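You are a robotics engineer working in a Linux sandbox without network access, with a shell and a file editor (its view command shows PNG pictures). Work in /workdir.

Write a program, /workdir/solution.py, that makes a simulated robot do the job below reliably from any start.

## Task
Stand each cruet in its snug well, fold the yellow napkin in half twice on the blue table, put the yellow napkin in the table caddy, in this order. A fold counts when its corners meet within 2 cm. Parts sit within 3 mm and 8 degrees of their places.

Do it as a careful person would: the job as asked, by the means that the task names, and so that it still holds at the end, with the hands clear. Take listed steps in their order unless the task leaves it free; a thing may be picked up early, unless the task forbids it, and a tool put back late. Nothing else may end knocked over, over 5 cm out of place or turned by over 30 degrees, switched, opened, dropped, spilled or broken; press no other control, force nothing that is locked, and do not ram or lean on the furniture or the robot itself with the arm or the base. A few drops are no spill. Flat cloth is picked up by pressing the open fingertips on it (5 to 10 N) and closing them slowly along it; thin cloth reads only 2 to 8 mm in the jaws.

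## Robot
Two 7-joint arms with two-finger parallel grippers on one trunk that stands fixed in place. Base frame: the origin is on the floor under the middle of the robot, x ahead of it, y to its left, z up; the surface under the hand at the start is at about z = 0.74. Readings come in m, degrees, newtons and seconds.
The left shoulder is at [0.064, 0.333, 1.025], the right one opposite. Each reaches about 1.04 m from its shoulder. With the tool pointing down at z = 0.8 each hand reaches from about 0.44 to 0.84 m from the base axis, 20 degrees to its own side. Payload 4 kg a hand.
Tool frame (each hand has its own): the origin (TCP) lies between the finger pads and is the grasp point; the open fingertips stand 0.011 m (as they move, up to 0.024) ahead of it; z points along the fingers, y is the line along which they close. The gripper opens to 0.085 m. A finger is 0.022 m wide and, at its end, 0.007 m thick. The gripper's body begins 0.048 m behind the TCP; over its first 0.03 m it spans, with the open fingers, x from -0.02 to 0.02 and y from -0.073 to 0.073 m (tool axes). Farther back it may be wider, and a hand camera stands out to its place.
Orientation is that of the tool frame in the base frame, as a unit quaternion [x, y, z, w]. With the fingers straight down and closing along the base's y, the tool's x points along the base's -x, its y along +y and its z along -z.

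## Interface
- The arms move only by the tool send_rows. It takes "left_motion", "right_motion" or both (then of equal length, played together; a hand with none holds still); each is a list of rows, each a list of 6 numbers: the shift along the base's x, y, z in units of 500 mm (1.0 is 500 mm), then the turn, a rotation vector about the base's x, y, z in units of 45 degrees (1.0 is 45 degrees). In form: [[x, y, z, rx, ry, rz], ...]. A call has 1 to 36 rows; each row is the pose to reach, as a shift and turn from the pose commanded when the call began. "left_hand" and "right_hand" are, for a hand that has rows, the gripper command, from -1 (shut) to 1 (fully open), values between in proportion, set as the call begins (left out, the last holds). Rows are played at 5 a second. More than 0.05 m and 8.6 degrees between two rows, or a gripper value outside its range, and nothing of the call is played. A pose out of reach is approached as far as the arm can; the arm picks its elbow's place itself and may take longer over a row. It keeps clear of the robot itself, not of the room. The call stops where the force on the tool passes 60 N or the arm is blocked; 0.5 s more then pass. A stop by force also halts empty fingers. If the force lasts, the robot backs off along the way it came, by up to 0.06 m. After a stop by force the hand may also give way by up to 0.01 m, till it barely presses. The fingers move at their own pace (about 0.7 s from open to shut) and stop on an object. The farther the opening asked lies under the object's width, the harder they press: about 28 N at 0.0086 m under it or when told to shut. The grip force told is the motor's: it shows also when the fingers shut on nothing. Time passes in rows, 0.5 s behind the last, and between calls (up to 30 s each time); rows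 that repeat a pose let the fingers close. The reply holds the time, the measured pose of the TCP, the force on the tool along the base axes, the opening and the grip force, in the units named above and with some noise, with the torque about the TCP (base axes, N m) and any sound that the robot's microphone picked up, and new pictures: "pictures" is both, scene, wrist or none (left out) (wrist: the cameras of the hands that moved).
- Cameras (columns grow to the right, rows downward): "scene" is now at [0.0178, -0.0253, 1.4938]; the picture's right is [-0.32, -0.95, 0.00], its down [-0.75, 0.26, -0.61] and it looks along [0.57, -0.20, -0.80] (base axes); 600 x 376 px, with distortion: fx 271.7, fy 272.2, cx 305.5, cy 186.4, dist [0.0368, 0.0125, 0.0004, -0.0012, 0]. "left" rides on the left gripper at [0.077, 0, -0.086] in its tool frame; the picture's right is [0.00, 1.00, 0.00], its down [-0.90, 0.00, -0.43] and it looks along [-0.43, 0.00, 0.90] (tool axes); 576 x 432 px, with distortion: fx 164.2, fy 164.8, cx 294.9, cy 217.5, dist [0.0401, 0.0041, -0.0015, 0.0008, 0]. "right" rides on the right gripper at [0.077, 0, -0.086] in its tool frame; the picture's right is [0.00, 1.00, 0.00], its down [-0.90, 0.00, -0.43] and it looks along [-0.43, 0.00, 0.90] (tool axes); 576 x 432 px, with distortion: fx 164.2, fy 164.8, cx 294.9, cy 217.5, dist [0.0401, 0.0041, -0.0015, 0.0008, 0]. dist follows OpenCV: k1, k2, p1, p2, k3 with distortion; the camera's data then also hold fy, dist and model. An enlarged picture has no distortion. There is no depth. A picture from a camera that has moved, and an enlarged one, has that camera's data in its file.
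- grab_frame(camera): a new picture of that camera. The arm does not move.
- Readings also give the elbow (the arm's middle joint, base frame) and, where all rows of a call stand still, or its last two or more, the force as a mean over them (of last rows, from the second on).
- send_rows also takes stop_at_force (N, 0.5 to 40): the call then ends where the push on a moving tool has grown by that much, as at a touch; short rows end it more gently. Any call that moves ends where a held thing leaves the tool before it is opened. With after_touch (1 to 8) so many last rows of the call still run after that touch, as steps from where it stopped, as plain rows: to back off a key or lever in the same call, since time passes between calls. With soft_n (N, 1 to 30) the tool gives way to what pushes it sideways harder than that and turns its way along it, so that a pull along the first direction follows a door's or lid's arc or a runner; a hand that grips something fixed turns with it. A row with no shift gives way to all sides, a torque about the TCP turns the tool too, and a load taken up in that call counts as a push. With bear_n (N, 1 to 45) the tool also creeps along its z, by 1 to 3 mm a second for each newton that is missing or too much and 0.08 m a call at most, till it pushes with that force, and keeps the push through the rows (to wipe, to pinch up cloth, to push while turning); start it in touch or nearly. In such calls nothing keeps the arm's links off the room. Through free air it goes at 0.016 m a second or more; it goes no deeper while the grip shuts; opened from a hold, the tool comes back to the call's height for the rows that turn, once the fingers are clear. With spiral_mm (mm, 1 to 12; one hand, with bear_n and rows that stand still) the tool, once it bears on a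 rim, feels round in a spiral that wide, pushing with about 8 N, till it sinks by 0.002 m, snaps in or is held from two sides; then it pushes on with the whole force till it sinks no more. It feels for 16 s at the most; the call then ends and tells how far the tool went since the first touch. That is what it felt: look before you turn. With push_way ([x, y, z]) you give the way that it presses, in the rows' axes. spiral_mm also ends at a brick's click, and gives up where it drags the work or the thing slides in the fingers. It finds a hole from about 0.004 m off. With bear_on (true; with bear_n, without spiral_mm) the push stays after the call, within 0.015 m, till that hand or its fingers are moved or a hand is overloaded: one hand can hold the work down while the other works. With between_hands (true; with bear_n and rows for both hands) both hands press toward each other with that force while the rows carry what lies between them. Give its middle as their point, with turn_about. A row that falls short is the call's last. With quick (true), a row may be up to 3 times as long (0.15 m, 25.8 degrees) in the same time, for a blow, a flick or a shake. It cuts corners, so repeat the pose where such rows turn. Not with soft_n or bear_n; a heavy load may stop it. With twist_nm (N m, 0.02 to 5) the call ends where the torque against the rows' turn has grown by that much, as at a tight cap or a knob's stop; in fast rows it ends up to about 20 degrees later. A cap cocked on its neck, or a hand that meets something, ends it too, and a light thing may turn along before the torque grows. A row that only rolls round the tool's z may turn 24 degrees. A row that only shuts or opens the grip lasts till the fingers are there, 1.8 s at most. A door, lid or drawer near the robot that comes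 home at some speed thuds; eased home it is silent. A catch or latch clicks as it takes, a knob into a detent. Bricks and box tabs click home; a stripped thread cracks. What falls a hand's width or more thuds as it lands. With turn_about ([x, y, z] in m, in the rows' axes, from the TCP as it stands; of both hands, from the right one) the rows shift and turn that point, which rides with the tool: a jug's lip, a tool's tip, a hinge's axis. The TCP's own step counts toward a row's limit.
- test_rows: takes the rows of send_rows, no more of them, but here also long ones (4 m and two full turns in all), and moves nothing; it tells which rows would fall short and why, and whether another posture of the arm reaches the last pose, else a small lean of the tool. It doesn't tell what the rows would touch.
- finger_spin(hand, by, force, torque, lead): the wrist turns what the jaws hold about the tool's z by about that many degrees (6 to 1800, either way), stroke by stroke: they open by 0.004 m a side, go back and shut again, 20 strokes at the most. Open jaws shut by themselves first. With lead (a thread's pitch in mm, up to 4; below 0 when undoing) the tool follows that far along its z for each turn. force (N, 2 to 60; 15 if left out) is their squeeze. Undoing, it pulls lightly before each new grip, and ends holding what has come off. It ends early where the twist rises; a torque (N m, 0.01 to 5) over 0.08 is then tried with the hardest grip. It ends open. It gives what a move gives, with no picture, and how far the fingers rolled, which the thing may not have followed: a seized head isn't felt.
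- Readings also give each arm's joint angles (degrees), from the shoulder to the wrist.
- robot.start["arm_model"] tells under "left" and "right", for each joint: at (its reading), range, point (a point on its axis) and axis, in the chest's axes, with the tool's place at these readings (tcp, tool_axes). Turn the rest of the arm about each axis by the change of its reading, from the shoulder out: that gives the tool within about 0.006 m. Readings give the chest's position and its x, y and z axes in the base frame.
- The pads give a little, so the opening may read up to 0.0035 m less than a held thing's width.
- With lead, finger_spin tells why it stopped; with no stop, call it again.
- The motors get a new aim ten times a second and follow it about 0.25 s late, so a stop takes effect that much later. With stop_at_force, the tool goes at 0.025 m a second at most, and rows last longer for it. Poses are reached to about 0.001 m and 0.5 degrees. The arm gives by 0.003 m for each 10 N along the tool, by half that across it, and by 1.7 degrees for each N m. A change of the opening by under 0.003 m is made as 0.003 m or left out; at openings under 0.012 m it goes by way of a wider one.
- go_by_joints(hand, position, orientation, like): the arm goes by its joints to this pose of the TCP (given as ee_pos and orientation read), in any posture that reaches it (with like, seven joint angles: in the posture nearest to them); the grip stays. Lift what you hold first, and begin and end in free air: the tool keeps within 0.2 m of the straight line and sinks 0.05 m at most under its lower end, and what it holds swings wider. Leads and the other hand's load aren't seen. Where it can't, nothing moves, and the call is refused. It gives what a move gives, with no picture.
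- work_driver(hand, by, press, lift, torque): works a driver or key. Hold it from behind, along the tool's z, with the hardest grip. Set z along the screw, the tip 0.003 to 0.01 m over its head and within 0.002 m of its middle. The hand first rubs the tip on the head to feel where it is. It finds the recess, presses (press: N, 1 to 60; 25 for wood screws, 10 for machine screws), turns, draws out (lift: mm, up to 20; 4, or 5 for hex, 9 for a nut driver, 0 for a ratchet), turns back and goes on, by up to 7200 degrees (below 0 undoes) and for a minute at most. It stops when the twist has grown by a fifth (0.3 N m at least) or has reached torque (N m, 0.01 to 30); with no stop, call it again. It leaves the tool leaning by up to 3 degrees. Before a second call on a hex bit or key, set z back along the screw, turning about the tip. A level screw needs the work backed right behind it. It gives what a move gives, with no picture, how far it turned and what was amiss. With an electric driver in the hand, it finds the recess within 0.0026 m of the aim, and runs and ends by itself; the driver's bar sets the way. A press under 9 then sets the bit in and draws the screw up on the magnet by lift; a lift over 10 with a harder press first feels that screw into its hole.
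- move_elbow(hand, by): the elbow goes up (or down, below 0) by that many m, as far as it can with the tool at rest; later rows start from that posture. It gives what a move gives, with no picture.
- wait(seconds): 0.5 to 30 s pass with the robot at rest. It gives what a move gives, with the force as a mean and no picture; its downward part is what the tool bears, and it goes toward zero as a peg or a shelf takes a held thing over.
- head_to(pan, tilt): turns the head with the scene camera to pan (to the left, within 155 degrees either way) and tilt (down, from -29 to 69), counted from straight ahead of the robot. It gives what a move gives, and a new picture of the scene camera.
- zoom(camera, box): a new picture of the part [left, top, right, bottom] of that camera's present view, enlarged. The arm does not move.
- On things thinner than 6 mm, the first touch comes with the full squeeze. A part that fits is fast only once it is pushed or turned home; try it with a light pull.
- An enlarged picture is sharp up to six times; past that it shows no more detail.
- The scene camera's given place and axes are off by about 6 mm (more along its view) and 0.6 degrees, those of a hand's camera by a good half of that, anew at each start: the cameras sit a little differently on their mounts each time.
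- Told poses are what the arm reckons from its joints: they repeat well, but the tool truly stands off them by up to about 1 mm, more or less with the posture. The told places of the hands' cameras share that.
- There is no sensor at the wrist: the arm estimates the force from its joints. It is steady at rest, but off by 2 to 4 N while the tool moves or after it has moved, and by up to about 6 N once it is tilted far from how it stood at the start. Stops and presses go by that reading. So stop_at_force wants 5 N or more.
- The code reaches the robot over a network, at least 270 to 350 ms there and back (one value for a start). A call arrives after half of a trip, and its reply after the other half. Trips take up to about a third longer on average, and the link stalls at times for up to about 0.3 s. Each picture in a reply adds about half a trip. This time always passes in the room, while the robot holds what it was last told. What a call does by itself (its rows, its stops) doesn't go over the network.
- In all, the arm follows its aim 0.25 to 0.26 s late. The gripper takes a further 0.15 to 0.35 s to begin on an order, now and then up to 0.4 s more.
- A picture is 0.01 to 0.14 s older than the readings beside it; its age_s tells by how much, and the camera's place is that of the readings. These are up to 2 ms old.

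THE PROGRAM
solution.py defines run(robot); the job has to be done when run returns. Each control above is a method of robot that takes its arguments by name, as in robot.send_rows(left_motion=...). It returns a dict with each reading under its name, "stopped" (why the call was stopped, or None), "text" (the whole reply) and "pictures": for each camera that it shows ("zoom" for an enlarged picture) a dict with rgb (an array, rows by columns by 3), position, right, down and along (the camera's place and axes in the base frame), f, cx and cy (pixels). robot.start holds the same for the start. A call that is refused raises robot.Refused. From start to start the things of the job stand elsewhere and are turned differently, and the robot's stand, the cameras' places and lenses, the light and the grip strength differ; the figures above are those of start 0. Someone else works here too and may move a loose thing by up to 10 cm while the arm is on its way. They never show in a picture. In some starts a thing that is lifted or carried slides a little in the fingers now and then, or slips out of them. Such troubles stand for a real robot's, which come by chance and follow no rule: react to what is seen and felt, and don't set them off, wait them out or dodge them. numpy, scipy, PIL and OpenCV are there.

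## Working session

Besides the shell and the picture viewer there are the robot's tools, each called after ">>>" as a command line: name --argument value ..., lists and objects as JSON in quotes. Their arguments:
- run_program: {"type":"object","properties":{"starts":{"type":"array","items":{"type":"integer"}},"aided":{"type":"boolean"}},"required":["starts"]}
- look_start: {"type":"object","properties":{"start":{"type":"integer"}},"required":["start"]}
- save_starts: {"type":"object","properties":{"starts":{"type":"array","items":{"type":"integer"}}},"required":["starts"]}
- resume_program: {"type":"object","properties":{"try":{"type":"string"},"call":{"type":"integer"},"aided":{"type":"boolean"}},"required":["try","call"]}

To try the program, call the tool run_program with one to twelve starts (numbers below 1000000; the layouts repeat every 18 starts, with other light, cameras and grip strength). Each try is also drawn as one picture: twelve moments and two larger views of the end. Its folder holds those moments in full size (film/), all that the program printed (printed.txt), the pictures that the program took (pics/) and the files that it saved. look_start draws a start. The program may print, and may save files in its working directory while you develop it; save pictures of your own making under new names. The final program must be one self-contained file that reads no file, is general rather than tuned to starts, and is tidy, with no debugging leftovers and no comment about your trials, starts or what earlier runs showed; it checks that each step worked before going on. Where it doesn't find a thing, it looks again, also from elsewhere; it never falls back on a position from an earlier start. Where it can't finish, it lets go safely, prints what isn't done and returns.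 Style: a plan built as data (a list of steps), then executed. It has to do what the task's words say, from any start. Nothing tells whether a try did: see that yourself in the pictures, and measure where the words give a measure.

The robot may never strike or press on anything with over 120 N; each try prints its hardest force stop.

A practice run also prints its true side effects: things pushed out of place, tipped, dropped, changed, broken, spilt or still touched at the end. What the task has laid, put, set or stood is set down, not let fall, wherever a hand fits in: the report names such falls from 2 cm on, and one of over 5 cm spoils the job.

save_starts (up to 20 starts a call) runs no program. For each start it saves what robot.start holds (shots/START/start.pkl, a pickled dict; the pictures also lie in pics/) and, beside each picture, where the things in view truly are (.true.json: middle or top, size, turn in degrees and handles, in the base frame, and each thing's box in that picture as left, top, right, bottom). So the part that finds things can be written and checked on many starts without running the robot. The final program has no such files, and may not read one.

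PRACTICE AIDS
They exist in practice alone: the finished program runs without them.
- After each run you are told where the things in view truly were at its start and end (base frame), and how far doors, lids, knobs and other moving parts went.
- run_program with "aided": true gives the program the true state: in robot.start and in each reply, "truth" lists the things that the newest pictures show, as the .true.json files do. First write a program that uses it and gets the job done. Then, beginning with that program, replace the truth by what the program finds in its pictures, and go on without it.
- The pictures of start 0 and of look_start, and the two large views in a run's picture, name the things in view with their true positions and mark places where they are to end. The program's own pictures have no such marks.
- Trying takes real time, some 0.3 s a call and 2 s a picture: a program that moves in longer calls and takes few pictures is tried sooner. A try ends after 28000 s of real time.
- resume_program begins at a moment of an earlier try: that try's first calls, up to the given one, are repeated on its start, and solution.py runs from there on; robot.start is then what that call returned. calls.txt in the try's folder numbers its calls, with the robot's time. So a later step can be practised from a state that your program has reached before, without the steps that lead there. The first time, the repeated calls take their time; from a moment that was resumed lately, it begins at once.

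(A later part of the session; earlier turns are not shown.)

>>> run_program --starts '[28,29,31,25]' --aided true

```text
start 28: the program ran to its end; ended at 328 s after 142 calls; force stops 0; side effects: none; picture: runs/014_start28/film.png
truly, at the start (base frame, m): table caddy middle [0.622, -0.005, 0.753], turned -94.0 degrees; oil cruet middle [0.727, -0.587, 0.798], turned 83.0 degrees; vinegar cruet middle [0.711, -0.664, 0.793], turned -89.0 degrees; mustard cruet middle [0.645, -0.617, 0.776], turned 98.0 degrees; salt cruet middle [0.644, -0.681, 0.782], turned -34.0 degrees; pepper cruet middle [0.55, -0.586, 0.779], turned -89.0 degrees; herb cruet middle [0.489, -0.598, 0.77], turned -150.0 degrees; yellow napkin middle [0.616, -0.415, 0.751], its own corners [[0.705, -0.239, 0.742], [0.566, -0.279, 0.741], [0.564, -0.583, 0.75], [0.684, -0.545, 0.748]], 44% lying open; blue table top [0.813, -0.31, 0.74], turned -90.0 degrees; table caddy top [0.588, -0.003, 0.747], turned -94.0 degrees; cork tray middle [0.631, -0.625, 0.747], turned -89.0 degrees
truly, at the end (base frame, m): table caddy middle [0.622, -0.005, 0.753], turned -94.0 degrees; oil cruet middle [0.746, 0.103, 0.799], turned 156.0 degrees; vinegar cruet middle [0.741, 0.046, 0.794], turned -2.0 degrees; mustard cruet middle [0.737, -0.007, 0.777], turned -150.0 degrees; salt cruet middle [0.733, -0.054, 0.783], turned 109.0 degrees; pepper cruet middle [0.73, -0.096, 0.78], turned 17.0 degrees; herb cruet middle [0.728, -0.134, 0.777], turned -101.0 degrees; yellow napkin middle [0.616, -0.415, 0.75], its own corners [[0.705, -0.239, 0.742], [0.566, -0.279, 0.741], [0.57, -0.578, 0.747], [0.684, -0.545, 0.748]], 44% lying open; blue table top [0.813, -0.31,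 0.74], turned -90.0 degrees; table caddy top [0.588, -0.003, 0.747], turned -94.0 degrees
truly, parts that move: radio tuning knob turns from 0 (shut) to 270 (open) degrees: 0 at the start, 0 to 0 on the way, 0 at the end; radio volume knob turns from 0 (shut) to 270 (open) degrees: 0 at the start, 0 to 0 on the way, 0 at the end

start 29: the program ran to its end; ended at 488 s after 194 calls; force stops 0; side effects: none; picture: runs/014_start29/film.png
truly, at the start (base frame, m): table caddy middle [0.618, -0.042, 0.753], turned -177.0 degrees; oil cruet middle [0.68, -0.695, 0.798], turned -93.0 degrees; vinegar cruet middle [0.658, -0.792, 0.793], turned -32.0 degrees; mustard cruet middle [0.575, -0.707, 0.776], turned 85.0 degrees; salt cruet middle [0.574, -0.759, 0.782], turned 64.0 degrees; pepper cruet middle [0.499, -0.668, 0.779], turned -146.0 degrees; herb cruet middle [0.481, -0.79, 0.776], turned 4.0 degrees; yellow napkin middle [0.602, -0.414, 0.749], its own corners [[0.707, -0.247, 0.741], [0.564, -0.273, 0.741], [0.477, -0.578, 0.741], [0.649, -0.547, 0.741]], 47% lying open; blue table top [0.763, -0.36, 0.74], turned -90.0 degrees; table caddy top [0.617, -0.009, 0.747], turned -177.0 degrees; cork tray middle [0.598, -0.73, 0.747], turned -93.0 degrees
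truly, at the end (base frame, m): table caddy middle [0.619, -0.042, 0.753], turned -177.0 degrees; oil cruet middle [0.741, -0.152, 0.799], turned -29.0 degrees; vinegar cruet middle [0.683, -0.154, 0.794], turned 10.0 degrees; mustard cruet middle [0.631, -0.157, 0.777], turned 138.0 degrees; salt cruet middle [0.583, -0.159, 0.783], turned 59.0 degrees; pepper cruet middle [0.541, -0.161, 0.78], turned -107.0 degrees; herb cruet middle [0.503, -0.162, 0.777], turned 75.0 degrees; yellow napkin middle [0.602, -0.414, 0.749], its own corners [[0.707, -0.247, 0.741], [0.564, -0.273, 0.741], [0.477, -0.578, 0.741], [0.649, -0.547, 0.741]], 47% lying open; blue table top [0.763, -0.36, 0.74], turned -90.0 degrees; table caddy top [0.617, -0.008, 0.747], turned -177.0 degrees; cork tray middle [0.598, -0.73, 0.747], turned -93.0 degrees
retry: the salt cruet is not seen in its well
retry: the salt cruet is no longer where it stood
retry: not found: salt

start 31: the program ran to its end; ended at 567 s after 217 calls; force stops 0; side effects: none; picture: runs/014_start31/film.png
truly, at the start (base frame, m): table caddy middle [0.68, 0.06, 0.753], turned -176.0 degrees; oil cruet middle [0.71, -0.559, 0.798], turned 120.0 degrees; vinegar cruet middle [0.723, -0.652, 0.793], turned -74.0 degrees; mustard cruet middle [0.645, -0.597, 0.776], turned 153.0 degrees; salt cruet middle [0.618, -0.677, 0.782], turned 63.0 degrees; pepper cruet middle [0.539, -0.689, 0.779], turned -7.0 degrees; herb cruet middle [0.536, -0.56, 0.77], turned -141.0 degrees; yellow napkin middle [0.666, -0.368, 0.749], its own corners [[0.773, -0.203, 0.741], [0.632, -0.226, 0.741], [0.539, -0.53, 0.741], [0.71, -0.503, 0.741]], 47% lying open; blue table top [0.813, -0.26, 0.74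], turned -90.0 degrees; table caddy top [0.677, 0.094, 0.747], turned -176.0 degrees
truly, at the end (base frame, m): table caddy middle [0.719, 0.062, 0.753], turned -164.0 degrees; oil cruet middle [0.744, -0.466, 0.763], turned 166.0 degrees; vinegar cruet middle [0.809, -0.033, 0.794], turned -6.0 degrees; mustard cruet middle [0.758, -0.048, 0.777], turned -160.0 degrees; salt cruet middle [0.712, -0.06, 0.783], turned 92.0 degrees; pepper cruet middle [0.67, -0.072, 0.78], turned 48.0 degrees; herb cruet middle [0.633, -0.082, 0.777], turned -79.0 degrees; yellow napkin middle [0.666, -0.368, 0.749], its own corners [[0.773, -0.203, 0.741], [0.632, -0.226, 0.741], [0.539, -0.53, 0.741], [0.711, -0.504, 0.741]], 48% lying open; blue table top [0.813, -0.26, 0.74], turned -90.0 degrees; table caddy top [0.71, 0.094, 0.747], turned -164.0 degrees
truly, parts that move: radio tuning knob turns from 0 (shut) to 270 (open) degrees: 0 at the start, 0 to 0 on the way, 0 at the end
retry: the salt cruet did not go into its well
retry: the oil cruet slipped out of the fingers
retry: not found: oil
retry: not found: oil

start 25: the program ran to its end; ended at 373 s after 144 calls; force stops 0; side effects: none; picture: runs/014_start25/film.png
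truly, at the start (base frame, m): table caddy middle [0.701, 0.062, 0.753], turned 9.0 degrees; oil cruet middle [0.535, -0.587, 0.798], turned -52.0 degrees; vinegar cruet middle [0.732, -0.665, 0.793], turned -170.0 degrees; mustard cruet middle [0.628, -0.57, 0.776], turned -90.0 degrees; salt cruet middle [0.659, -0.635, 0.782], turned -91.0 degrees; pepper cruet middle [0.611, -0.626, 0.779], turned -79.0 degrees; herb cruet middle [0.493, -0.709, 0.77], turned -156.0 degrees; yellow napkin middle [0.609, -0.348, 0.749], its own corners [[0.731, -0.193, 0.741], [0.584, -0.205, 0.741], [0.474, -0.503, 0.741], [0.644, -0.484, 0.741]], 47% lying open; blue table top [0.813, -0.26, 0.74], turned -90.0 degrees; table caddy top [0.706, 0.028, 0.747], turned 9.0 degrees; cork tray middle [0.628, -0.61, 0.747], turned -90.0 degrees
truly, at the end (base frame, m): table caddy middle [0.694, 0.055, 0.753], turned 11.0 degrees; oil cruet middle [0.558, 0.146, 0.799], turned 11.0 degrees; vinegar cruet middle [0.615, 0.159, 0.794], turned -112.0 degrees; mustard cruet middle [0.667, 0.168, 0.777], turned -37.0 degrees; salt cruet middle [0.713, 0.176, 0.783], turned -45.0 degrees; pepper cruet middle [0.756, 0.185, 0.78], turned -54.0 degrees; herb cruet middle [0.792, 0.192, 0.777], turned -77.0 degrees; yellow napkin middle [0.609, -0.348, 0.749], its own corners [[0.731, -0.193, 0.741], [0.584, -0.205, 0.741], [0.474, -0.503, 0.741], [0.644, -0.484, 0.741]], 47% lying open; blue table top [0.813, -0.26, 0.74], turned -90.0 degrees; table caddy top [0.7, 0.023, 0.747], turned 11.0 degrees
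truly, parts that move: radio tuning knob turns from 0 (shut) to 270 (open) degrees: 0 at the start, 0 to 0 on the way, 0 at the end; radio volume knob turns from 0 (shut) to 270 (open) degrees: 0 at the start, 0 to 0 on the way, 0 at the end; right buffet top drawer slides from 0 (shut) to 290 (open) mm: 0 at the start, 0 to 0 on the way, 0 at the end
```

```bash
cd /workdir; ls; ls src runs | head -150; wc -l src/*.py base.py
```

```text
base.py
lg.py
lib.py
log.txt
m3.py
m4.py
mk.py
mont.py
mont2.py
mv.py
my
old
pics
runs
shots
solution.py
src
start0
t1.py
t2.py
t3.py
t4.py
t5.py
t6.py
v.py
runs:
002_start1
003_start0
004_start0
006_start0
006_start18
006_start36
006_start54
006_start72
006_start90
007_start0
007_start18
007_start36
007_start54
007_start72
007_start90
008_start0
008_start18
008_start36
008_start54
009_start0
009_start18
009_start36
009_start54
010_start0
010_start18
010_start36
010_start54
010_start72
010_start90
011_start0
011_start1
011_start2
011_start3
012_start4
012_start7
013_start19
013_start20
013_start21
013_start23
013_start24
013_start26
013_start27
013_start28
013_start29
013_start31
013_start33
013_start35
014_start25
014_start28
014_start29
014_start31

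src:
core.py
cruets.py
dev.py
main0.py
sight.py
x1.py
  294 src/core.py
  389 src/cruets.py
   32 src/dev.py
   10 src/main0.py
  286 src/sight.py
  123 src/x1.py
  218 base.py
 1352 total
```

```bash
cd /workdir; cat src/core.py
```

```text
"""Stand six cruets in their wells, fold the napkin in half twice and lay it in the caddy.

Lengths are in metres and angles in degrees, in the robot's base frame. A pose is a pair of a
position and a rotation. The plan is a list of steps, built in `build_plan` and worked off in `run`.
"""
from collections import namedtuple

import cv2
import numpy as np
from scipy import ndimage
from scipy.optimize import least_squares
from scipy.spatial.transform import Rotation

TABLE_Z = 0.74
UP = np.array([0.0, 0.0, 1.0])
HANDS = ("left", "right")
FULL_GAP = 0.085
WRIST_TO_TCP = 0.3095
WRIST_REACH = 0.70
HAND_CAMERA = np.array([0.077, 0.0, -0.086])
FREE_Z = 0.93


class Failure(Exception):
    """A step did not work; the message tells what was seen or felt."""


# ---------------------------------------------------------------- geometry

def heading(angle):
    """Level unit vector (or vectors) at `angle` from the base's x axis."""
    a = np.radians(angle)
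    return np.stack([np.cos(a), np.sin(a), np.zeros_like(a)], -1)


def angle_of(v):
    return float(np.degrees(np.arctan2(v[1], v[0])))


def wrap(angle):
    return (angle + 180.0) % 360.0 - 180.0


def norm(v):
    return np.linalg.norm(v, axis=-1)


def unit(v):
    return v / np.maximum(norm(v), 1e-12)[..., None]


def at_height(p, z):
    return np.array([p[0], p[1], z], float)


def tool(yaw, tilt, roll=180.0):
    """Fingers down, leaning by `tilt` toward `yaw`; with roll 180 the camera leads."""
    return Rotation.from_euler("ZYZ", [yaw, 180.0 - tilt, roll], degrees=True)


def raised(pose, z):
    """The pose, lifted to height z if it is lower."""
    return at_height(pose[0], max(z, pose[0][2])), pose[1]


def viewpoint(target, distance, yaw, tilt, roll=180.0):
    """The pose in which a hand's camera sees `target` well clear of the fingers."""
    turn = tool(yaw, tilt, roll)
    return target - turn.apply(HAND_CAMERA + UP * distance), turn


def tip_reach(gap):
    """How far the fingertips stand ahead of the TCP at this opening."""
    return 0.024 - 0.013 * (gap / FULL_GAP) ** 2


# ---------------------------------------------------------------- pictures

class View:
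    """An enlarged, distortion-free picture with its pinhole camera."""

    def __init__(self, rgb, origin, axes, focal, centre):
        self.rgb, self.origin, self.axes, self.focal, self.centre = rgb, origin, axes, focal, centre

    def corrected(self, error):
        """The same picture with the camera shifted by error[:3] and turned by error[3:]."""
        axes = Rotation.from_rotvec(error[3:]).as_matrix() @ self.axes
        return View(self.rgb, self.origin + error[:3] @ self.axes, axes, self.focal, self.centre)

    def coarse(self, point, cell):
        """The picture shrunk until a pixel is at least `cell` wide at the distance of `point`."""
        scale = min(1.0, norm(point - self.origin) / self.focal / cell)
        rgb = cv2.resize(self.rgb, None, fx=scale, fy=scale, interpolation=cv2.INTER_AREA)
        return View(rgb, self.origin, self.axes, self.focal * scale, (self.centre + 0.5) * scale - 0.5)

    def pixels(self, points):
        d = (points - self.origin) @ self.axes.T
        return self.centre + self.focal * d[..., :2] / np.maximum(d[..., 2:], 1e-3)

    def inside(self, pixels, margin=2):
        size = np.array(self.rgb.shape[1::-1])
        return np.all((pixels >= margin) & (pixels < size - margin), -1)

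    def on_plane(self, pixels, z):
        """Where the rays through these pixels meet the level plane at height z."""
        x = (pixels - self.centre) / self.focal
        rays = np.concatenate([x, np.ones_like(x[..., :1])], -1) @ self.axes
        return self.origin + rays * (z - self.origin[2]) / rays[..., 2:]


def sample(image, pixels):
    """Values of an image at a two-dimensional array of pixel places."""
    return cv2.remap(image, pixels.astype(np.float32), None, cv2.INTER_LINEAR, borderMode=cv2.BORDER_REPLICATE)


# ---------------------------------------------------------------- the robot

class Arm:
    """Kinematics of one arm, from the robot's own model of it."""

    def __init__(self, start, hand):
        model, chest = start["arm_model"][hand], np.array(start["chest position"])
        self.side = 1 if hand == "left" else -1
        self.home = np.radians(model["at"])
        self.limits = np.array(model["range"])
        self.points = np.array(model["point"]) + chest
        self.axes = unit(np.array(model["axis"]))
        self.tcp = np.array(model["tcp"]) + chest
        self.frame = Rotation.from_matrix(np.array(model["tool_axes"]).T).as_matrix()
        self.shoulder = self.points[1]

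    def bearing(self, point):
        return angle_of(point - self.shoulder)

    def stretch(self, pose):
        """Distance of the wrist from the shoulder at this pose."""
        return norm(pose[0] - pose[1].apply(UP * WRIST_TO_TCP) - self.shoulder)

    def forward(self, joints):
        turn, shift, points, axes = np.eye(3), np.zeros(3), [], []
        for point, axis, change in zip(self.points, self.axes, joints - self.home):
            points.append(turn @ point + shift)
            axes.append(turn @ axis)
            step = cv2.Rodrigues(axes[-1] * change)[0]
            turn, shift = step @ turn, step @ (shift - points[-1]) + points[-1]
        return turn @ self.tcp + shift, turn @ self.frame, np.array(points), np.array(axes)

    def swivel(self, points):
        """How far the elbow leans outward from straight above the shoulder-wrist line."""
        line = unit(points[5] - points[1])
        aside = unit(np.cross(UP, line))
        elbow = points[3] - points[1]
        return self.side * np.arctan2(elbow @ aside, elbow @ np.cross(line, aside))

    def solve(self, pose, swivel=20.0):
        """Joint angles for a pose with the elbow up, or None if there are none within the limits."""
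        goal, frame, lean = pose[0], pose[1].as_matrix(), np.radians(swivel)
        toward = np.radians(self.bearing(goal - frame[:, 2] * WRIST_TO_TCP))
        joints = np.array([-self.side * toward - lean, 0.8, -lean, 1.3, lean, 0.9, 0.0])
        _, now, _, axes = self.forward(joints)
        d = now.T @ frame
        joints[6] = np.arctan2(d[1, 0] - d[0, 1], d[0, 0] + d[1, 1]) * np.sign(axes[6] @ now[:, 2])
        for _ in range(30):
            tcp, now, points, axes = self.forward(joints)
            turn = cv2.Rodrigues(frame @ now.T)[0].ravel()
            miss = np.r_[goal - tcp, 0.3 * turn, 0.1 * (lean - self.swivel(points))]
            if np.abs(miss).max() < 5e-4:
                angles = wrap(np.degrees(joints))
                free = (angles > self.limits[:, 0] + 4) & (angles < self.limits[:, 1] - 4)
                return angles if free.all() else None
            slopes = np.vstack([np.cross(axes, tcp - points).T, 0.3 * axes.T, np.zeros(7)])
            for i in range(4):
                moved = points.copy()
                moved[i + 1:] += 1e-4 * np.cross(axes[i], points[i + 1:] - points[i])
                slopes[6, i] = 1e3 * (self.swivel(moved) - self.swivel(points))
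            step = np.linalg.solve(slopes.T @ slopes + 1e-5 * np.eye(7), slopes.T @ miss)
            joints = joints + step * min(1.0, 0.4 / np.abs(step).max())
        return None


class Rig:
    """The robot with its latest readings: moves in base coordinates, and calibrated views."""

    def __init__(self, robot):
        self.robot, self.state = robot, robot.start
        self.arms = {hand: Arm(robot.start, hand) for hand in HANDS}
        self.lenses = {name: self.view_of(picture) for name, picture in robot.start["pictures"].items()}
        self.start_poses = {hand: self.pose(hand) for hand in HANDS}
        self.camera_errors = {name: np.zeros(6) for name in self.lenses}

    @staticmethod
    def view_of(picture):
        axes = np.array([picture["right"], picture["down"], picture["along"]], float)
        return View(picture["rgb"], np.array(picture["position"], float), axes, picture["f"],
                    np.array([picture["cx"], picture["cy"]]))

    def call(self, name, **arguments):
        reply = getattr(self.robot, name)(**arguments)
        if "left_ee_pos" in reply:
            self.state = reply
        DEV.called(self, name, arguments, reply)  #dbg
        return reply

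    def pose(self, hand):
        return np.array(self.state[hand + "_ee_pos"]), Rotation.from_quat(self.state[hand + "_orientation"])

    def gap(self, hand):
        return self.state[hand + "_finger_gap"]

    def follow(self, paths, step=0.045, grip=None, hold=1, **options):
        """Lead the hands together through their poses; returns why the robot stopped, if it did."""
        rows = {hand: [self.pose(hand)] for hand in paths}
        for goals in zip(*paths.values()):
            legs = [(rows[hand][-1], p - rows[hand][-1][0], (r * rows[hand][-1][1].inv()).as_rotvec())
                    for hand, (p, r) in zip(paths, goals)]
            count = int(max(max(norm(shift) / step, np.degrees(norm(turn)) / 7.5) for _, shift, turn in legs)) + 1
            for hand, ((p, r), shift, turn) in zip(paths, legs):
                rows[hand] += [(p + shift * k / count, Rotation.from_rotvec(turn * k / count) * r)
                               for k in range(1, count + 1)]
        rows = {hand: poses[1:] + poses[-1:] * hold for hand, poses in rows.items()}
        for first in range(0, len(next(iter(rows.values()))), 36):
            arguments = dict(options)
            for hand, poses in rows.items():
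                p0, r0 = self.pose(hand)
                arguments[hand + "_motion"] = [
                    np.r_[(p - p0) / 0.5, (r * r0.inv()).as_rotvec(degrees=True) / 45].tolist()
                    for p, r in poses[first:first + 36]]
                if grip is not None:
                    arguments[hand + "_hand"] = float(np.clip(2 * grip / FULL_GAP - 1, -1, 1))
            stopped = self.call("send_rows", **arguments)["stopped"]
            if stopped:
                return stopped
        return None

    def move(self, hand, *poses, **options):
        return self.follow({hand: poses}, **options)

    def shift(self, hand, by, **options):
        p, r = self.pose(hand)
        return self.move(hand, (p + by, r), **options)

    def grip(self, hand, gap):
        return self.shift(hand, np.zeros(3), grip=gap, hold=0)

    def arrived(self, hand, pose, within=0.005):
        p, r = self.pose(hand)
        return norm(p - pose[0]) < within and np.degrees((r * pose[1].inv()).magnitude()) < 4

    def swing(self, hand, pose):
        """Rise into free air, go by the joints into the posture with the elbow up, and come down."""
        if self.pose(hand)[0][2] < FREE_Z - 0.02:
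            self.move(hand, raised(self.pose(hand), FREE_Z), hold=0)
        above = raised(pose, FREE_Z)
        for swivel in (20, 0, 40, -20):
            joints = self.arms[hand].solve(above, swivel)
            if joints is None:
                continue
            try:
                self.call("go_by_joints", hand=hand, position=above[0].tolist(),
                          orientation=above[1].as_quat().tolist(), like=joints.tolist())
                break
            except self.robot.Refused:
                DEV.log("refused swing", swivel)  #dbg
                continue
        if not self.arrived(hand, pose):
            self.move(hand, above, pose)
        return self.arrived(hand, pose, 0.02)

    def turn_head(self, point):
        sight = point - self.lenses["scene"].origin
        tilt = float(np.degrees(np.arctan2(-sight[2], norm(sight[:2]))))
        reply = self.call("head_to", pan=angle_of(sight), tilt=min(tilt, 68.0))
        self.lenses["scene"] = self.view_of(reply["pictures"]["scene"])

    def camera(self, name):
        """The whole view of a camera from where it is now, without a picture."""
        lens = self.lenses[name]
        if name not in HANDS:
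            return lens
        (p0, r0), (p, r) = self.start_poses[name], self.pose(name)
        turn = r * r0.inv()
        return View(lens.rgb, p + turn.apply(lens.origin - p0), turn.apply(lens.axes), lens.focal, lens.centre)

    def look(self, name, point, radius):
        """An enlarged picture of what lies within `radius` of a point."""
        whole = self.camera(name)
        size = np.array(whole.rgb.shape[1::-1])
        corners = whole.pixels(point + radius * np.vstack([heading(np.arange(0, 360, 45)), UP * 0.5]))
        low, high = corners.min(0), corners.max(0)
        half = size / 2 * np.clip(((high - low) / size).max(), 1 / 6, 1)
        middle = np.clip((low + high) / 2, half, size - half)
        box = np.r_[middle - half, middle + half].round().astype(int).tolist()
        picture = self.call("zoom", camera=name, box=box)["pictures"]["zoom"]
        return self.view_of(picture).corrected(self.camera_errors[name])
```

```bash
cd /workdir; cat src/cruets.py
```

```text
# ---------------------------------------------------------------- what is known, and looking

PARKED = {"left": (np.array([0.32, 0.42, 1.10]), tool(20, 0)), "right": (np.array([0.33, -0.72, 1.08]), tool(-50, 0))}
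TRAY_FLOOR = 0.746


class Job:
    """The robot and what it has found out about the table."""

    def __init__(self, robot):
        self.rig = Rig(robot)
        self.table = None
        self.caddy = None
        self.stances = {}
        self.seated = set()
        self.last_seen = []

    def on_table(self, point):
        """How far inside the table's outline a point lies."""
        return cv2.pointPolygonTest(self.table, (float(point[0]), float(point[1])), True)

    def standing(self, cruet):
        return Stance(self.caddy.well(cruet), UP) if cruet in self.seated else self.stances[cruet]

    def posts(self, but=None):
        """The cruets as upright cylinders: rows of x, y, radius and height of the top."""
        return np.array([post for cruet in self.stances if cruet != but
                         for post in posts_of(cruet, self.standing(cruet))]).reshape(-1, 4)


def posts_of(cruet, stance):
    corners = profile(cruet)[2:-1]
    if stance.axis[2] < 0.7:
        return [(*(stance.foot + stance.axis * h)[:2], cruet.diameter / 2, stance.foot[2] + cruet.diameter / 2)
                for h in np.arange(0.005, cruet.height, 0.01)]
    steps = [(r, h) for low, high in zip(corners, corners[1:]) for r, h in np.linspace(low, high, 3)]
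    return [(*stance.foot[:2], r, stance.foot[2] + h) for r, h in steps]


def park(job, *hands):
    for hand in hands:
        if not job.rig.arrived(hand, PARKED[hand], 0.03):
            job.rig.swing(hand, PARKED[hand])


def view_table(job):
    """The head camera's picture of the whole table, with both arms out of the way."""
    park(job, *HANDS)
    DEV.tag = "table"  #dbg
    return job.rig.look("scene", at_height(job.table.mean(0), TABLE_Z), 0.6)


def find_table(job):
    park(job, *HANDS)
    for pan in (0, -45, 45):
        job.rig.turn_head(heading(pan) * 0.7 + UP * TABLE_Z)
        DEV.tag = "room"  #dbg
        job.table = spot_table(job.rig.look("scene", heading(pan) * 0.7 + UP * TABLE_Z, 2.0))
        if job.table is not None:
            job.rig.turn_head(at_height((job.table.min(0) + job.table.max(0)) / 2, TABLE_Z) * [0.85, 1, 1])
            outline_now = spot_table(view_table(job))
            job.table = job.table if outline_now is None else outline_now
            return
    raise Failure("no blue table is in sight")


def find_caddy(job):
    """Find the caddy roughly, with the head camera."""
    yaws = np.arange(0, 360, 3) if job.caddy is None else job.caddy.yaw + np.arange(-45, 46, 2)
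    caddy, score = spot_caddy(view_table(job), Chart(job.table.min(0) - 0.1, job.table.max(0) + 0.1, 0.003), yaws)
    DEV.log("caddy", caddy, score)  #dbg
    if score < 0.7:
        raise Failure("the caddy is not in sight")
    job.caddy = caddy


def view_wells(job, tilt=45, roll=180, distance=0.26):
    middle = job.caddy.point(0, WELL_ROW, CADDY_TOP)
    job.rig.swing("right", viewpoint(middle, distance, job.rig.arms["right"].bearing(middle), tilt, roll))
    DEV.tag = "wells"  #dbg
    return job.rig.look("right", middle, 0.17)


def measure_wells(job):
    """Look at the wells from four sides, for the caddy's place and the right camera's true mounting."""
    find_caddy(job)
    job.rig.camera_errors["right"] = np.zeros(6)
    views = [view_wells(job, *angles) for angles in ((45, 100, 0.28), (58, 180, 0.36), (45, 260, 0.28), (40, 180, 0.28))]
    guess, _ = spot_caddy(views[-1], Chart.around(job.caddy, 0.2, 0.002), job.caddy.yaw + np.arange(-6, 7, 1.5))
    caddy, error, share = fit_caddy(views, guess, CRUETS, True, (0.005, 0.005, 0.003, 0.002, 0.001))
    DEV.log("calibrated", caddy, error * 1000, share)  #dbg
    if share < 0.55:
        raise Failure("the views of the wells do not agree")
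    job.caddy, job.rig.camera_errors["right"] = caddy, error


def track_caddy(job, view, cruet):
    """Bring the caddy's place up to date from a close view; tells whether the cruet's well was seen."""
    for wide in (False, True):
        guess = job.caddy
        if wide:
            guess, _ = spot_caddy(view, Chart.around(guess, 0.3, 0.002), guess.yaw + np.arange(-20, 21, 1.5))
        caddy = fit_caddy([view], guess, CRUETS)[0]
        caddy, _, share = fit_caddy([view], caddy, [cruet], spans=(0.001,))
        DEV.log("track", wide, np.array(caddy) - job.caddy, share)  #dbg
        if share > 0.5:
            job.caddy = caddy
            return True
    return False


def ground_under(views, cruet, foot):
    """The height of what a cruet stands on: the blue table, or else a tray."""
    ring = at_height(foot, TABLE_Z) + heading(np.arange(0, 360, 15)) * (cruet.diameter / 2 + 0.003)
    blue = np.mean([blueness(sample(view.rgb, view.pixels(ring)[None])) > 0.05 for view in views])
    return TABLE_Z if blue > 0.25 else TRAY_FLOOR


def survey(job, cruets, spot):
    """Look at a spot from three sides with the right hand, and note which of the cruets are there."""
    rig, spot = job.rig, at_height(spot, 0.77)
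    views = []
    for turn, tilt in ((-40, 28), (0, 15), (40, 28)):
        rig.swing("right", viewpoint(spot, 0.36, rig.arms["right"].bearing(spot) + turn, tilt))
        DEV.tag = "survey"  #dbg
        views.append(rig.look("right", spot, 0.22))
    matches = [(score, cruet, stance) for cruet in cruets
               for score, stance in spot_cruet(views, cruet, Chart.around(spot, 0.23, 0.002), TABLE_Z + 0.004)]
    for score, cruet, stance in sorted(matches, key=lambda match: -match[0]):
        crowded = any(norm(job.standing(other).foot - stance.foot) < (other.diameter + cruet.diameter) / 2
                      for other in job.stances)
        if cruet in job.stances or crowded or score < 0.55 or job.on_table(stance.foot) < -0.02:
            continue
        foot = at_height(stance.foot, ground_under(views, cruet, stance.foot))
        stance, share = fit_cruet(views, cruet, Stance(foot, UP), (0.003, 0.003, 0.0002), 0.02)
        DEV.log("found", cruet.name, round(score, 2), stance.foot, round(share, 2), DEV.off(cruet, stance))  #dbg
        if share > 0.55:
            job.stances[cruet] = stance


def find_cruets(job, spots=()):
    """Find all cruets whose place is not known: first at the given spots, then where the head sees a likeness."""
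    spots, searched = list(spots), []
    for _ in range(4):
        missing = [cruet for cruet in CRUETS if cruet not in job.stances]
        if not missing:
            return
        if not spots:
            view, chart = view_table(job), Chart(job.table.min(0), job.table.max(0), 0.003)
            hints = [[stance.foot for _, stance in spot_cruet([view], cruet, chart, TABLE_Z, count=12)
                      if all(norm((stance.foot - old)[:2]) > 0.1 for old in searched)] for cruet in missing]
            hints = np.array([places[0] for places in hints if places])
            if not len(hints):
                break
            hints = hints[norm(hints - hints[norm(hints[:, None] - hints).sum(1).argmin()]) < 0.3]
            spots = [(hints.min(0) + hints.max(0)) / 2]
        searched.append(spots.pop(0))
        survey(job, missing, searched[-1])
    missing = [cruet.name for cruet in CRUETS if cruet not in job.stances]
    if missing:
        raise Failure("not found: " + ", ".join(missing))


# ---------------------------------------------------------------- standing the cruets in their wells

GRASP_HEIGHT = 0.048
PICK_PLAY, PLACE_PLAY = 0.014, 0.006
Carry = namedtuple("Carry", "merit room tilt pick_yaw place_yaw")


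def hand_spheres(gap):
    """The hand as spheres in the tool frame: rows of x, y, z and radius."""
    half, tip = gap / 2, tip_reach(gap)
    links = ((0.007, 0.004, 0.004, 0.005), (0.007, 0.004, 0.014, 0.005), (0.007, 0.004, 0.024, 0.005),
             (0.005, 0.007, 0.034, 0.009), (0.009, 0.008, 0.047, 0.011), (0.004, 0.022, 0.050, 0.010))
    finger = [(side * x, half + y, tip - back, r) for x, y, back, r in links for side in (1, -1)]
    finger += [(0, half / 2 + 0.042, -0.058, 0.013), (0, 0.058, -0.08, 0.014)]
    body = [(0, 0, z, 0.04) for z in (-0.10, -0.13)] + [(0, 0, z, 0.048) for z in (-0.17, -0.21, -0.26, -0.31)]
    camera = [(0.08, y, -0.10, 0.03) for y in (-0.02, 0, 0.02)]
    return np.array(finger + [(x, -y, z, r) for x, y, z, r in finger] + body + camera)


def clearance(pose, spheres, posts):
    """The least distance between spheres that ride on the tool and upright cylinders."""
    if not len(posts):
        return 1.0
    centres = (pose[0] + pose[1].apply(spheres[:, :3]))[:, None]
    beside, above = norm(centres[..., :2] - posts[:, :2]) - posts[:, 2], centres[..., 2] - posts[:, 3]
    distance = np.hypot(np.maximum(beside, 0), np.maximum(above, 0)) + np.minimum(np.maximum(beside, above), 0)
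    return float((distance - spheres[:, 3:]).min())


def best_heading(arm, point, tilt, gap, posts):
    """The roomiest way to reach a point at this tilt, as (merit, room, yaw)."""
    spheres, options = hand_spheres(gap), []
    for turn in range(-80, 81, 10):
        yaw = arm.bearing(point) + turn
        if 0.30 < arm.stretch((point, tool(yaw, tilt))) < WRIST_REACH - 0.005:
            room = clearance((point, tool(yaw, tilt)), spheres, posts)
            options.append((min(room, 0.012) - abs(turn) * 3e-5, room, yaw))
    for merit, room, yaw in sorted(options, reverse=True):
        postures = [arm.solve((point + UP * lift, tool(yaw, tilt))) for lift in (0, 0.12)]
        if all(joints is not None for joints in postures):
            straight_wrist = max(0, 25 - min(joints[5] for joints in postures))
            return merit - 1e-4 * straight_wrist, room, yaw
    return -1.0, -1.0, 0.0


def plan_carry(job, cruet):
    """The tilt and the two headings that leave the hand most room at the cruet and at its well."""
    arm, posts, options = job.rig.arms["right"], job.posts(cruet), []
    for tilt in range(30 if cruet.necked else 14, 56, 8):
        pick = best_heading(arm, job.stances[cruet].foot + UP * GRASP_HEIGHT, tilt, cruet.diameter + PICK_PLAY, posts)
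        place = best_heading(arm, job.caddy.well(cruet) + UP * GRASP_HEIGHT, tilt, cruet.diameter + PLACE_PLAY, posts)
        merit = min(pick[0], place[0]) + 0.3 * max(pick[0], place[0]) - tilt * 2e-5
        options.append(Carry(merit, min(pick[1], place[1]), tilt, pick[2], place[2]))
    return max(options)


def cruet_order(job):
    """Narrow ones first, so that no tall one stands beside the next well, unless one is hemmed in."""
    order, seated = [], set(job.seated)
    while len(order) < len(CRUETS):
        rooms = {}
        for cruet in CRUETS:
            if cruet not in order and max(rooms.values(), default=0) < 0.005:
                rooms[cruet] = plan_carry(job, cruet).room
        order.append(max(rooms, key=rooms.get))
        job.seated.add(order[-1])
    job.seated = seated
    return order


def sight_cruet(job, cruet, stance, within):
    """Look for a cruet within some distance of where it should stand; returns its stance or None."""
    view = job.rig.look("right", stance.foot + UP * cruet.height / 2, 0.07 + within)
    for score, match in spot_cruet([view], cruet, Chart.around(stance.foot, within, 0.001), stance.foot[2], count=2):
        match, share = fit_cruet([view], cruet, match, (0.003, 0.003, 0.0001), 0.02)
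        DEV.log("sight", cruet.name, round(score, 2), round(share, 2), (match.foot - stance.foot) * 1000, DEV.off(cruet, match))  #dbg
        if score > 0.4 and share > 0.6:
            return match
    return None


def refit_cruet(job, cruet, stance):
    """The cruet's exact stance from right above it, or None if it is not there."""
    view = job.rig.look("right", stance.foot + UP * cruet.height * 0.7, 0.05)
    match, share = fit_cruet([view], cruet, stance, (0.003, 0.003, 0.0001), 0.02, (0.004, 0.003, 0.002, 0.001))
    DEV.log("refit", cruet.name, round(share, 2), (match.foot - stance.foot) * 1000, DEV.off(cruet, match))  #dbg
    return match if share > 0.5 and norm(match.foot - stance.foot) < 0.006 else None


def lose(job, cruet, spot, why):
    """Note that a cruet has to be looked for, and give up this attempt."""
    job.stances.pop(cruet, None)
    job.seated.discard(cruet)
    job.last_seen = [spot]
    raise Failure(f"the {cruet.name} cruet {why}")


def pick_cruet(job, cruet):
    """Grasp a standing cruet; returns the carry and where its foot is from the TCP, in tool axes."""
    rig, stance = job.rig, job.stances[cruet]
    carry = plan_carry(job, cruet)
    DEV.log("PLAN", cruet.name, carry); DEV.tag = cruet.name + "_hover"  #dbg
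    if carry.room < -0.002:
        raise Failure(f"there is no room for the hand at the {cruet.name} cruet")
    turn = tool(carry.pick_yaw, carry.tilt)
    rig.swing("right", viewpoint(stance.foot + UP * 0.03, 0.30, carry.pick_yaw, min(carry.tilt, 25)))
    rig.grip("right", FULL_GAP)
    stance = sight_cruet(job, cruet, stance, 0.01) or lose(job, cruet, stance.foot, "is no longer where it stood")
    over = (stance.foot + UP * (cruet.height + 0.03), turn)
    rig.move("right", raised(over, 0.90), over, grip=cruet.diameter + PICK_PLAY)
    DEV.tag = cruet.name + "_near"  #dbg
    if not rig.arrived("right", over):
        raise Failure(f"the hand does not get over the {cruet.name} cruet")
    stance = refit_cruet(job, cruet, stance) or lose(job, cruet, stance.foot, "is no longer where it stood")
    job.stances[cruet] = stance
    grasp = (stance.foot + UP * GRASP_HEIGHT, turn)
    rig.move("right", raised(grasp, over[0][2]), grasp, step=0.02, stop_at_force=9)
    DEV.tag = cruet.name + "_open"  #dbg
    if not rig.arrived("right", grasp) or refit_cruet(job, cruet, stance) is None:
        lose(job, cruet, stance.foot, "is not between the fingers")
    rig.grip("right", 0.0)
    if abs(rig.gap("right") - cruet.diameter + 0.0007) > 0.002:
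        gap = rig.gap("right")
        rig.grip("right", cruet.diameter + PICK_PLAY)
        lose(job, cruet, stance.foot, f"was not grasped: the fingers read {gap * 1000:.0f} mm")
    DEV.tag = cruet.name + "_held"  #dbg
    stance = refit_cruet(job, cruet, stance) or stance
    p, r = rig.pose("right")
    return carry, r.inv().apply(stance.foot - p)


def holds(job, cruet):
    return job.rig.gap("right") > cruet.diameter - 0.005


def carry_cruet(job, cruet, goal):
    """Take the held cruet to above `goal`, no higher than the other cruets make it necessary."""
    rig, start, posts = job.rig, job.rig.pose("right"), job.posts(cruet)
    load = np.r_[start[1].inv().apply(UP * (cruet.diameter / 2 - GRASP_HEIGHT - 0.015)), cruet.diameter / 2]
    spheres, turn = np.vstack([hand_spheres(cruet.diameter), load]), (goal[1] * start[1].inv()).as_rotvec()
    for z in np.arange(0.86, 0.95, 0.01):
        way = [(at_height(start[0] + (goal[0] - start[0]) * s, z), Rotation.from_rotvec(turn * s) * start[1])
               for s in np.linspace(0, 1, 40)]
        if min(clearance(pose, spheres, posts) for pose in way) > 0.008:
            break
    stopped = rig.move("right", way[0], way[-1], step=0.035, hold=2)
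    if stopped:
        rig.call("wait", seconds=1.0)
    if not holds(job, cruet):
        lose(job, cruet, rig.pose("right")[0], "slipped out of the fingers")
    if not rig.arrived("right", way[-1], 0.01):
        rig.swing("right", way[-1])


def lower_cruet(job, cruet, foot, turn, offset):
    """Lower the held cruet until it bears; returns how far above `foot` it stopped, but for any slide."""
    rig, goal = job.rig, foot - turn.apply(offset)
    rig.move("right", (at_height(goal, rig.pose("right")[0][2]), turn), (goal + UP * 0.045, turn), step=0.03, hold=2)
    drift = at_height(rig.pose("right")[0] - goal, 0)
    if norm(drift) > 0.003:
        raise Failure(f"the hand does not get the {cruet.name} cruet over its place")
    rig.move("right", (goal + UP * 0.04, turn), (goal - UP * 0.004, turn), step=0.01, stop_at_force=9)
    return rig.pose("right")[0][2] - goal[2]


def release_cruet(job, cruet):
    job.rig.grip("right", cruet.diameter + PLACE_PLAY)
    job.rig.move("right", raised(job.rig.pose("right"), CADDY_FLOOR + cruet.height + 0.05), step=0.03, hold=0)


def insert_cruet(job, cruet, carry, offset):
    """Bring the held cruet to its well and push it home; tells whether it went in."""
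    rig, turn = job.rig, tool(carry.place_yaw, carry.tilt)
    for back in (0.07, 0.12, 0.04, 0.10):
        before = job.caddy.well(cruet)
        carry_cruet(job, cruet, (before - heading(carry.place_yaw) * (back + 0.002 * max(0, 40 - carry.tilt)), turn))
        DEV.tag = cruet.name + "_well"  #dbg
        if track_caddy(job, rig.look("right", at_height(before, CADDY_TOP), 0.09 if back == 0.07 else 0.2), cruet):
            if norm(job.caddy.well(cruet) - before) < 0.02:
                break
    else:
        return False
    well = job.caddy.well(cruet)
    left = lower_cruet(job, cruet, well, turn, offset)
    DEV.log("LOWERED", cruet.name, round(left, 4))  #dbg
    down = dict(hold=2, bear_n=10, push_way=[0, 0, -1])
    if left > 0.0155:
        rig.shift("right", np.zeros(3), spiral_mm=5, **down)
    elif left > 0.002:
        rig.shift("right", np.zeros(3), soft_n=4, **dict(down, hold=8))
    p, r = rig.pose("right")
    DEV.log("SEAT", cruet.name, (p + r.apply(offset) - well) * 1000)  #dbg
    if not holds(job, cruet):
        lose(job, cruet, p, "slipped out of the fingers")
    stands_at = (p + r.apply(offset))[2] - well[2]
    return stands_at < 0.0155 or left - stands_at > 0.012


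def set_cruet_aside(job, cruet, offset):
    """Stand the held cruet on the caddy's floor, from where it can be grasped afresh."""
    spot, turn = job.caddy.point(0, -0.02, CADDY_FLOOR), job.rig.pose("right")[1]
    carry_cruet(job, cruet, (spot, turn))
    lower_cruet(job, cruet, spot, turn, offset)
    release_cruet(job, cruet)
    job.stances[cruet] = Stance(spot, UP)


def stand_cruet(job, cruet):
    rig = job.rig
    if cruet not in job.stances:
        find_cruets(job, job.last_seen)
    carry, offset = pick_cruet(job, cruet)
    if not insert_cruet(job, cruet, carry, offset):
        set_cruet_aside(job, cruet, offset)
        find_caddy(job)
        raise Failure(f"the {cruet.name} cruet did not go into its well")
    p, r = rig.pose("right")
    stance = Stance(at_height(p + r.apply(offset), CADDY_FLOOR), UP)
    release_cruet(job, cruet)
    rig.move("right", raised(viewpoint(stance.foot + UP * 0.04, 0.22, carry.place_yaw, 32), 0.90), grip=FULL_GAP)
    DEV.tag = cruet.name + "_stood"  #dbg
    if sight_cruet(job, cruet, stance, 0.005) is None:
        lose(job, cruet, stance.foot, "is not seen in its well")
    job.seated.add(cruet)
```

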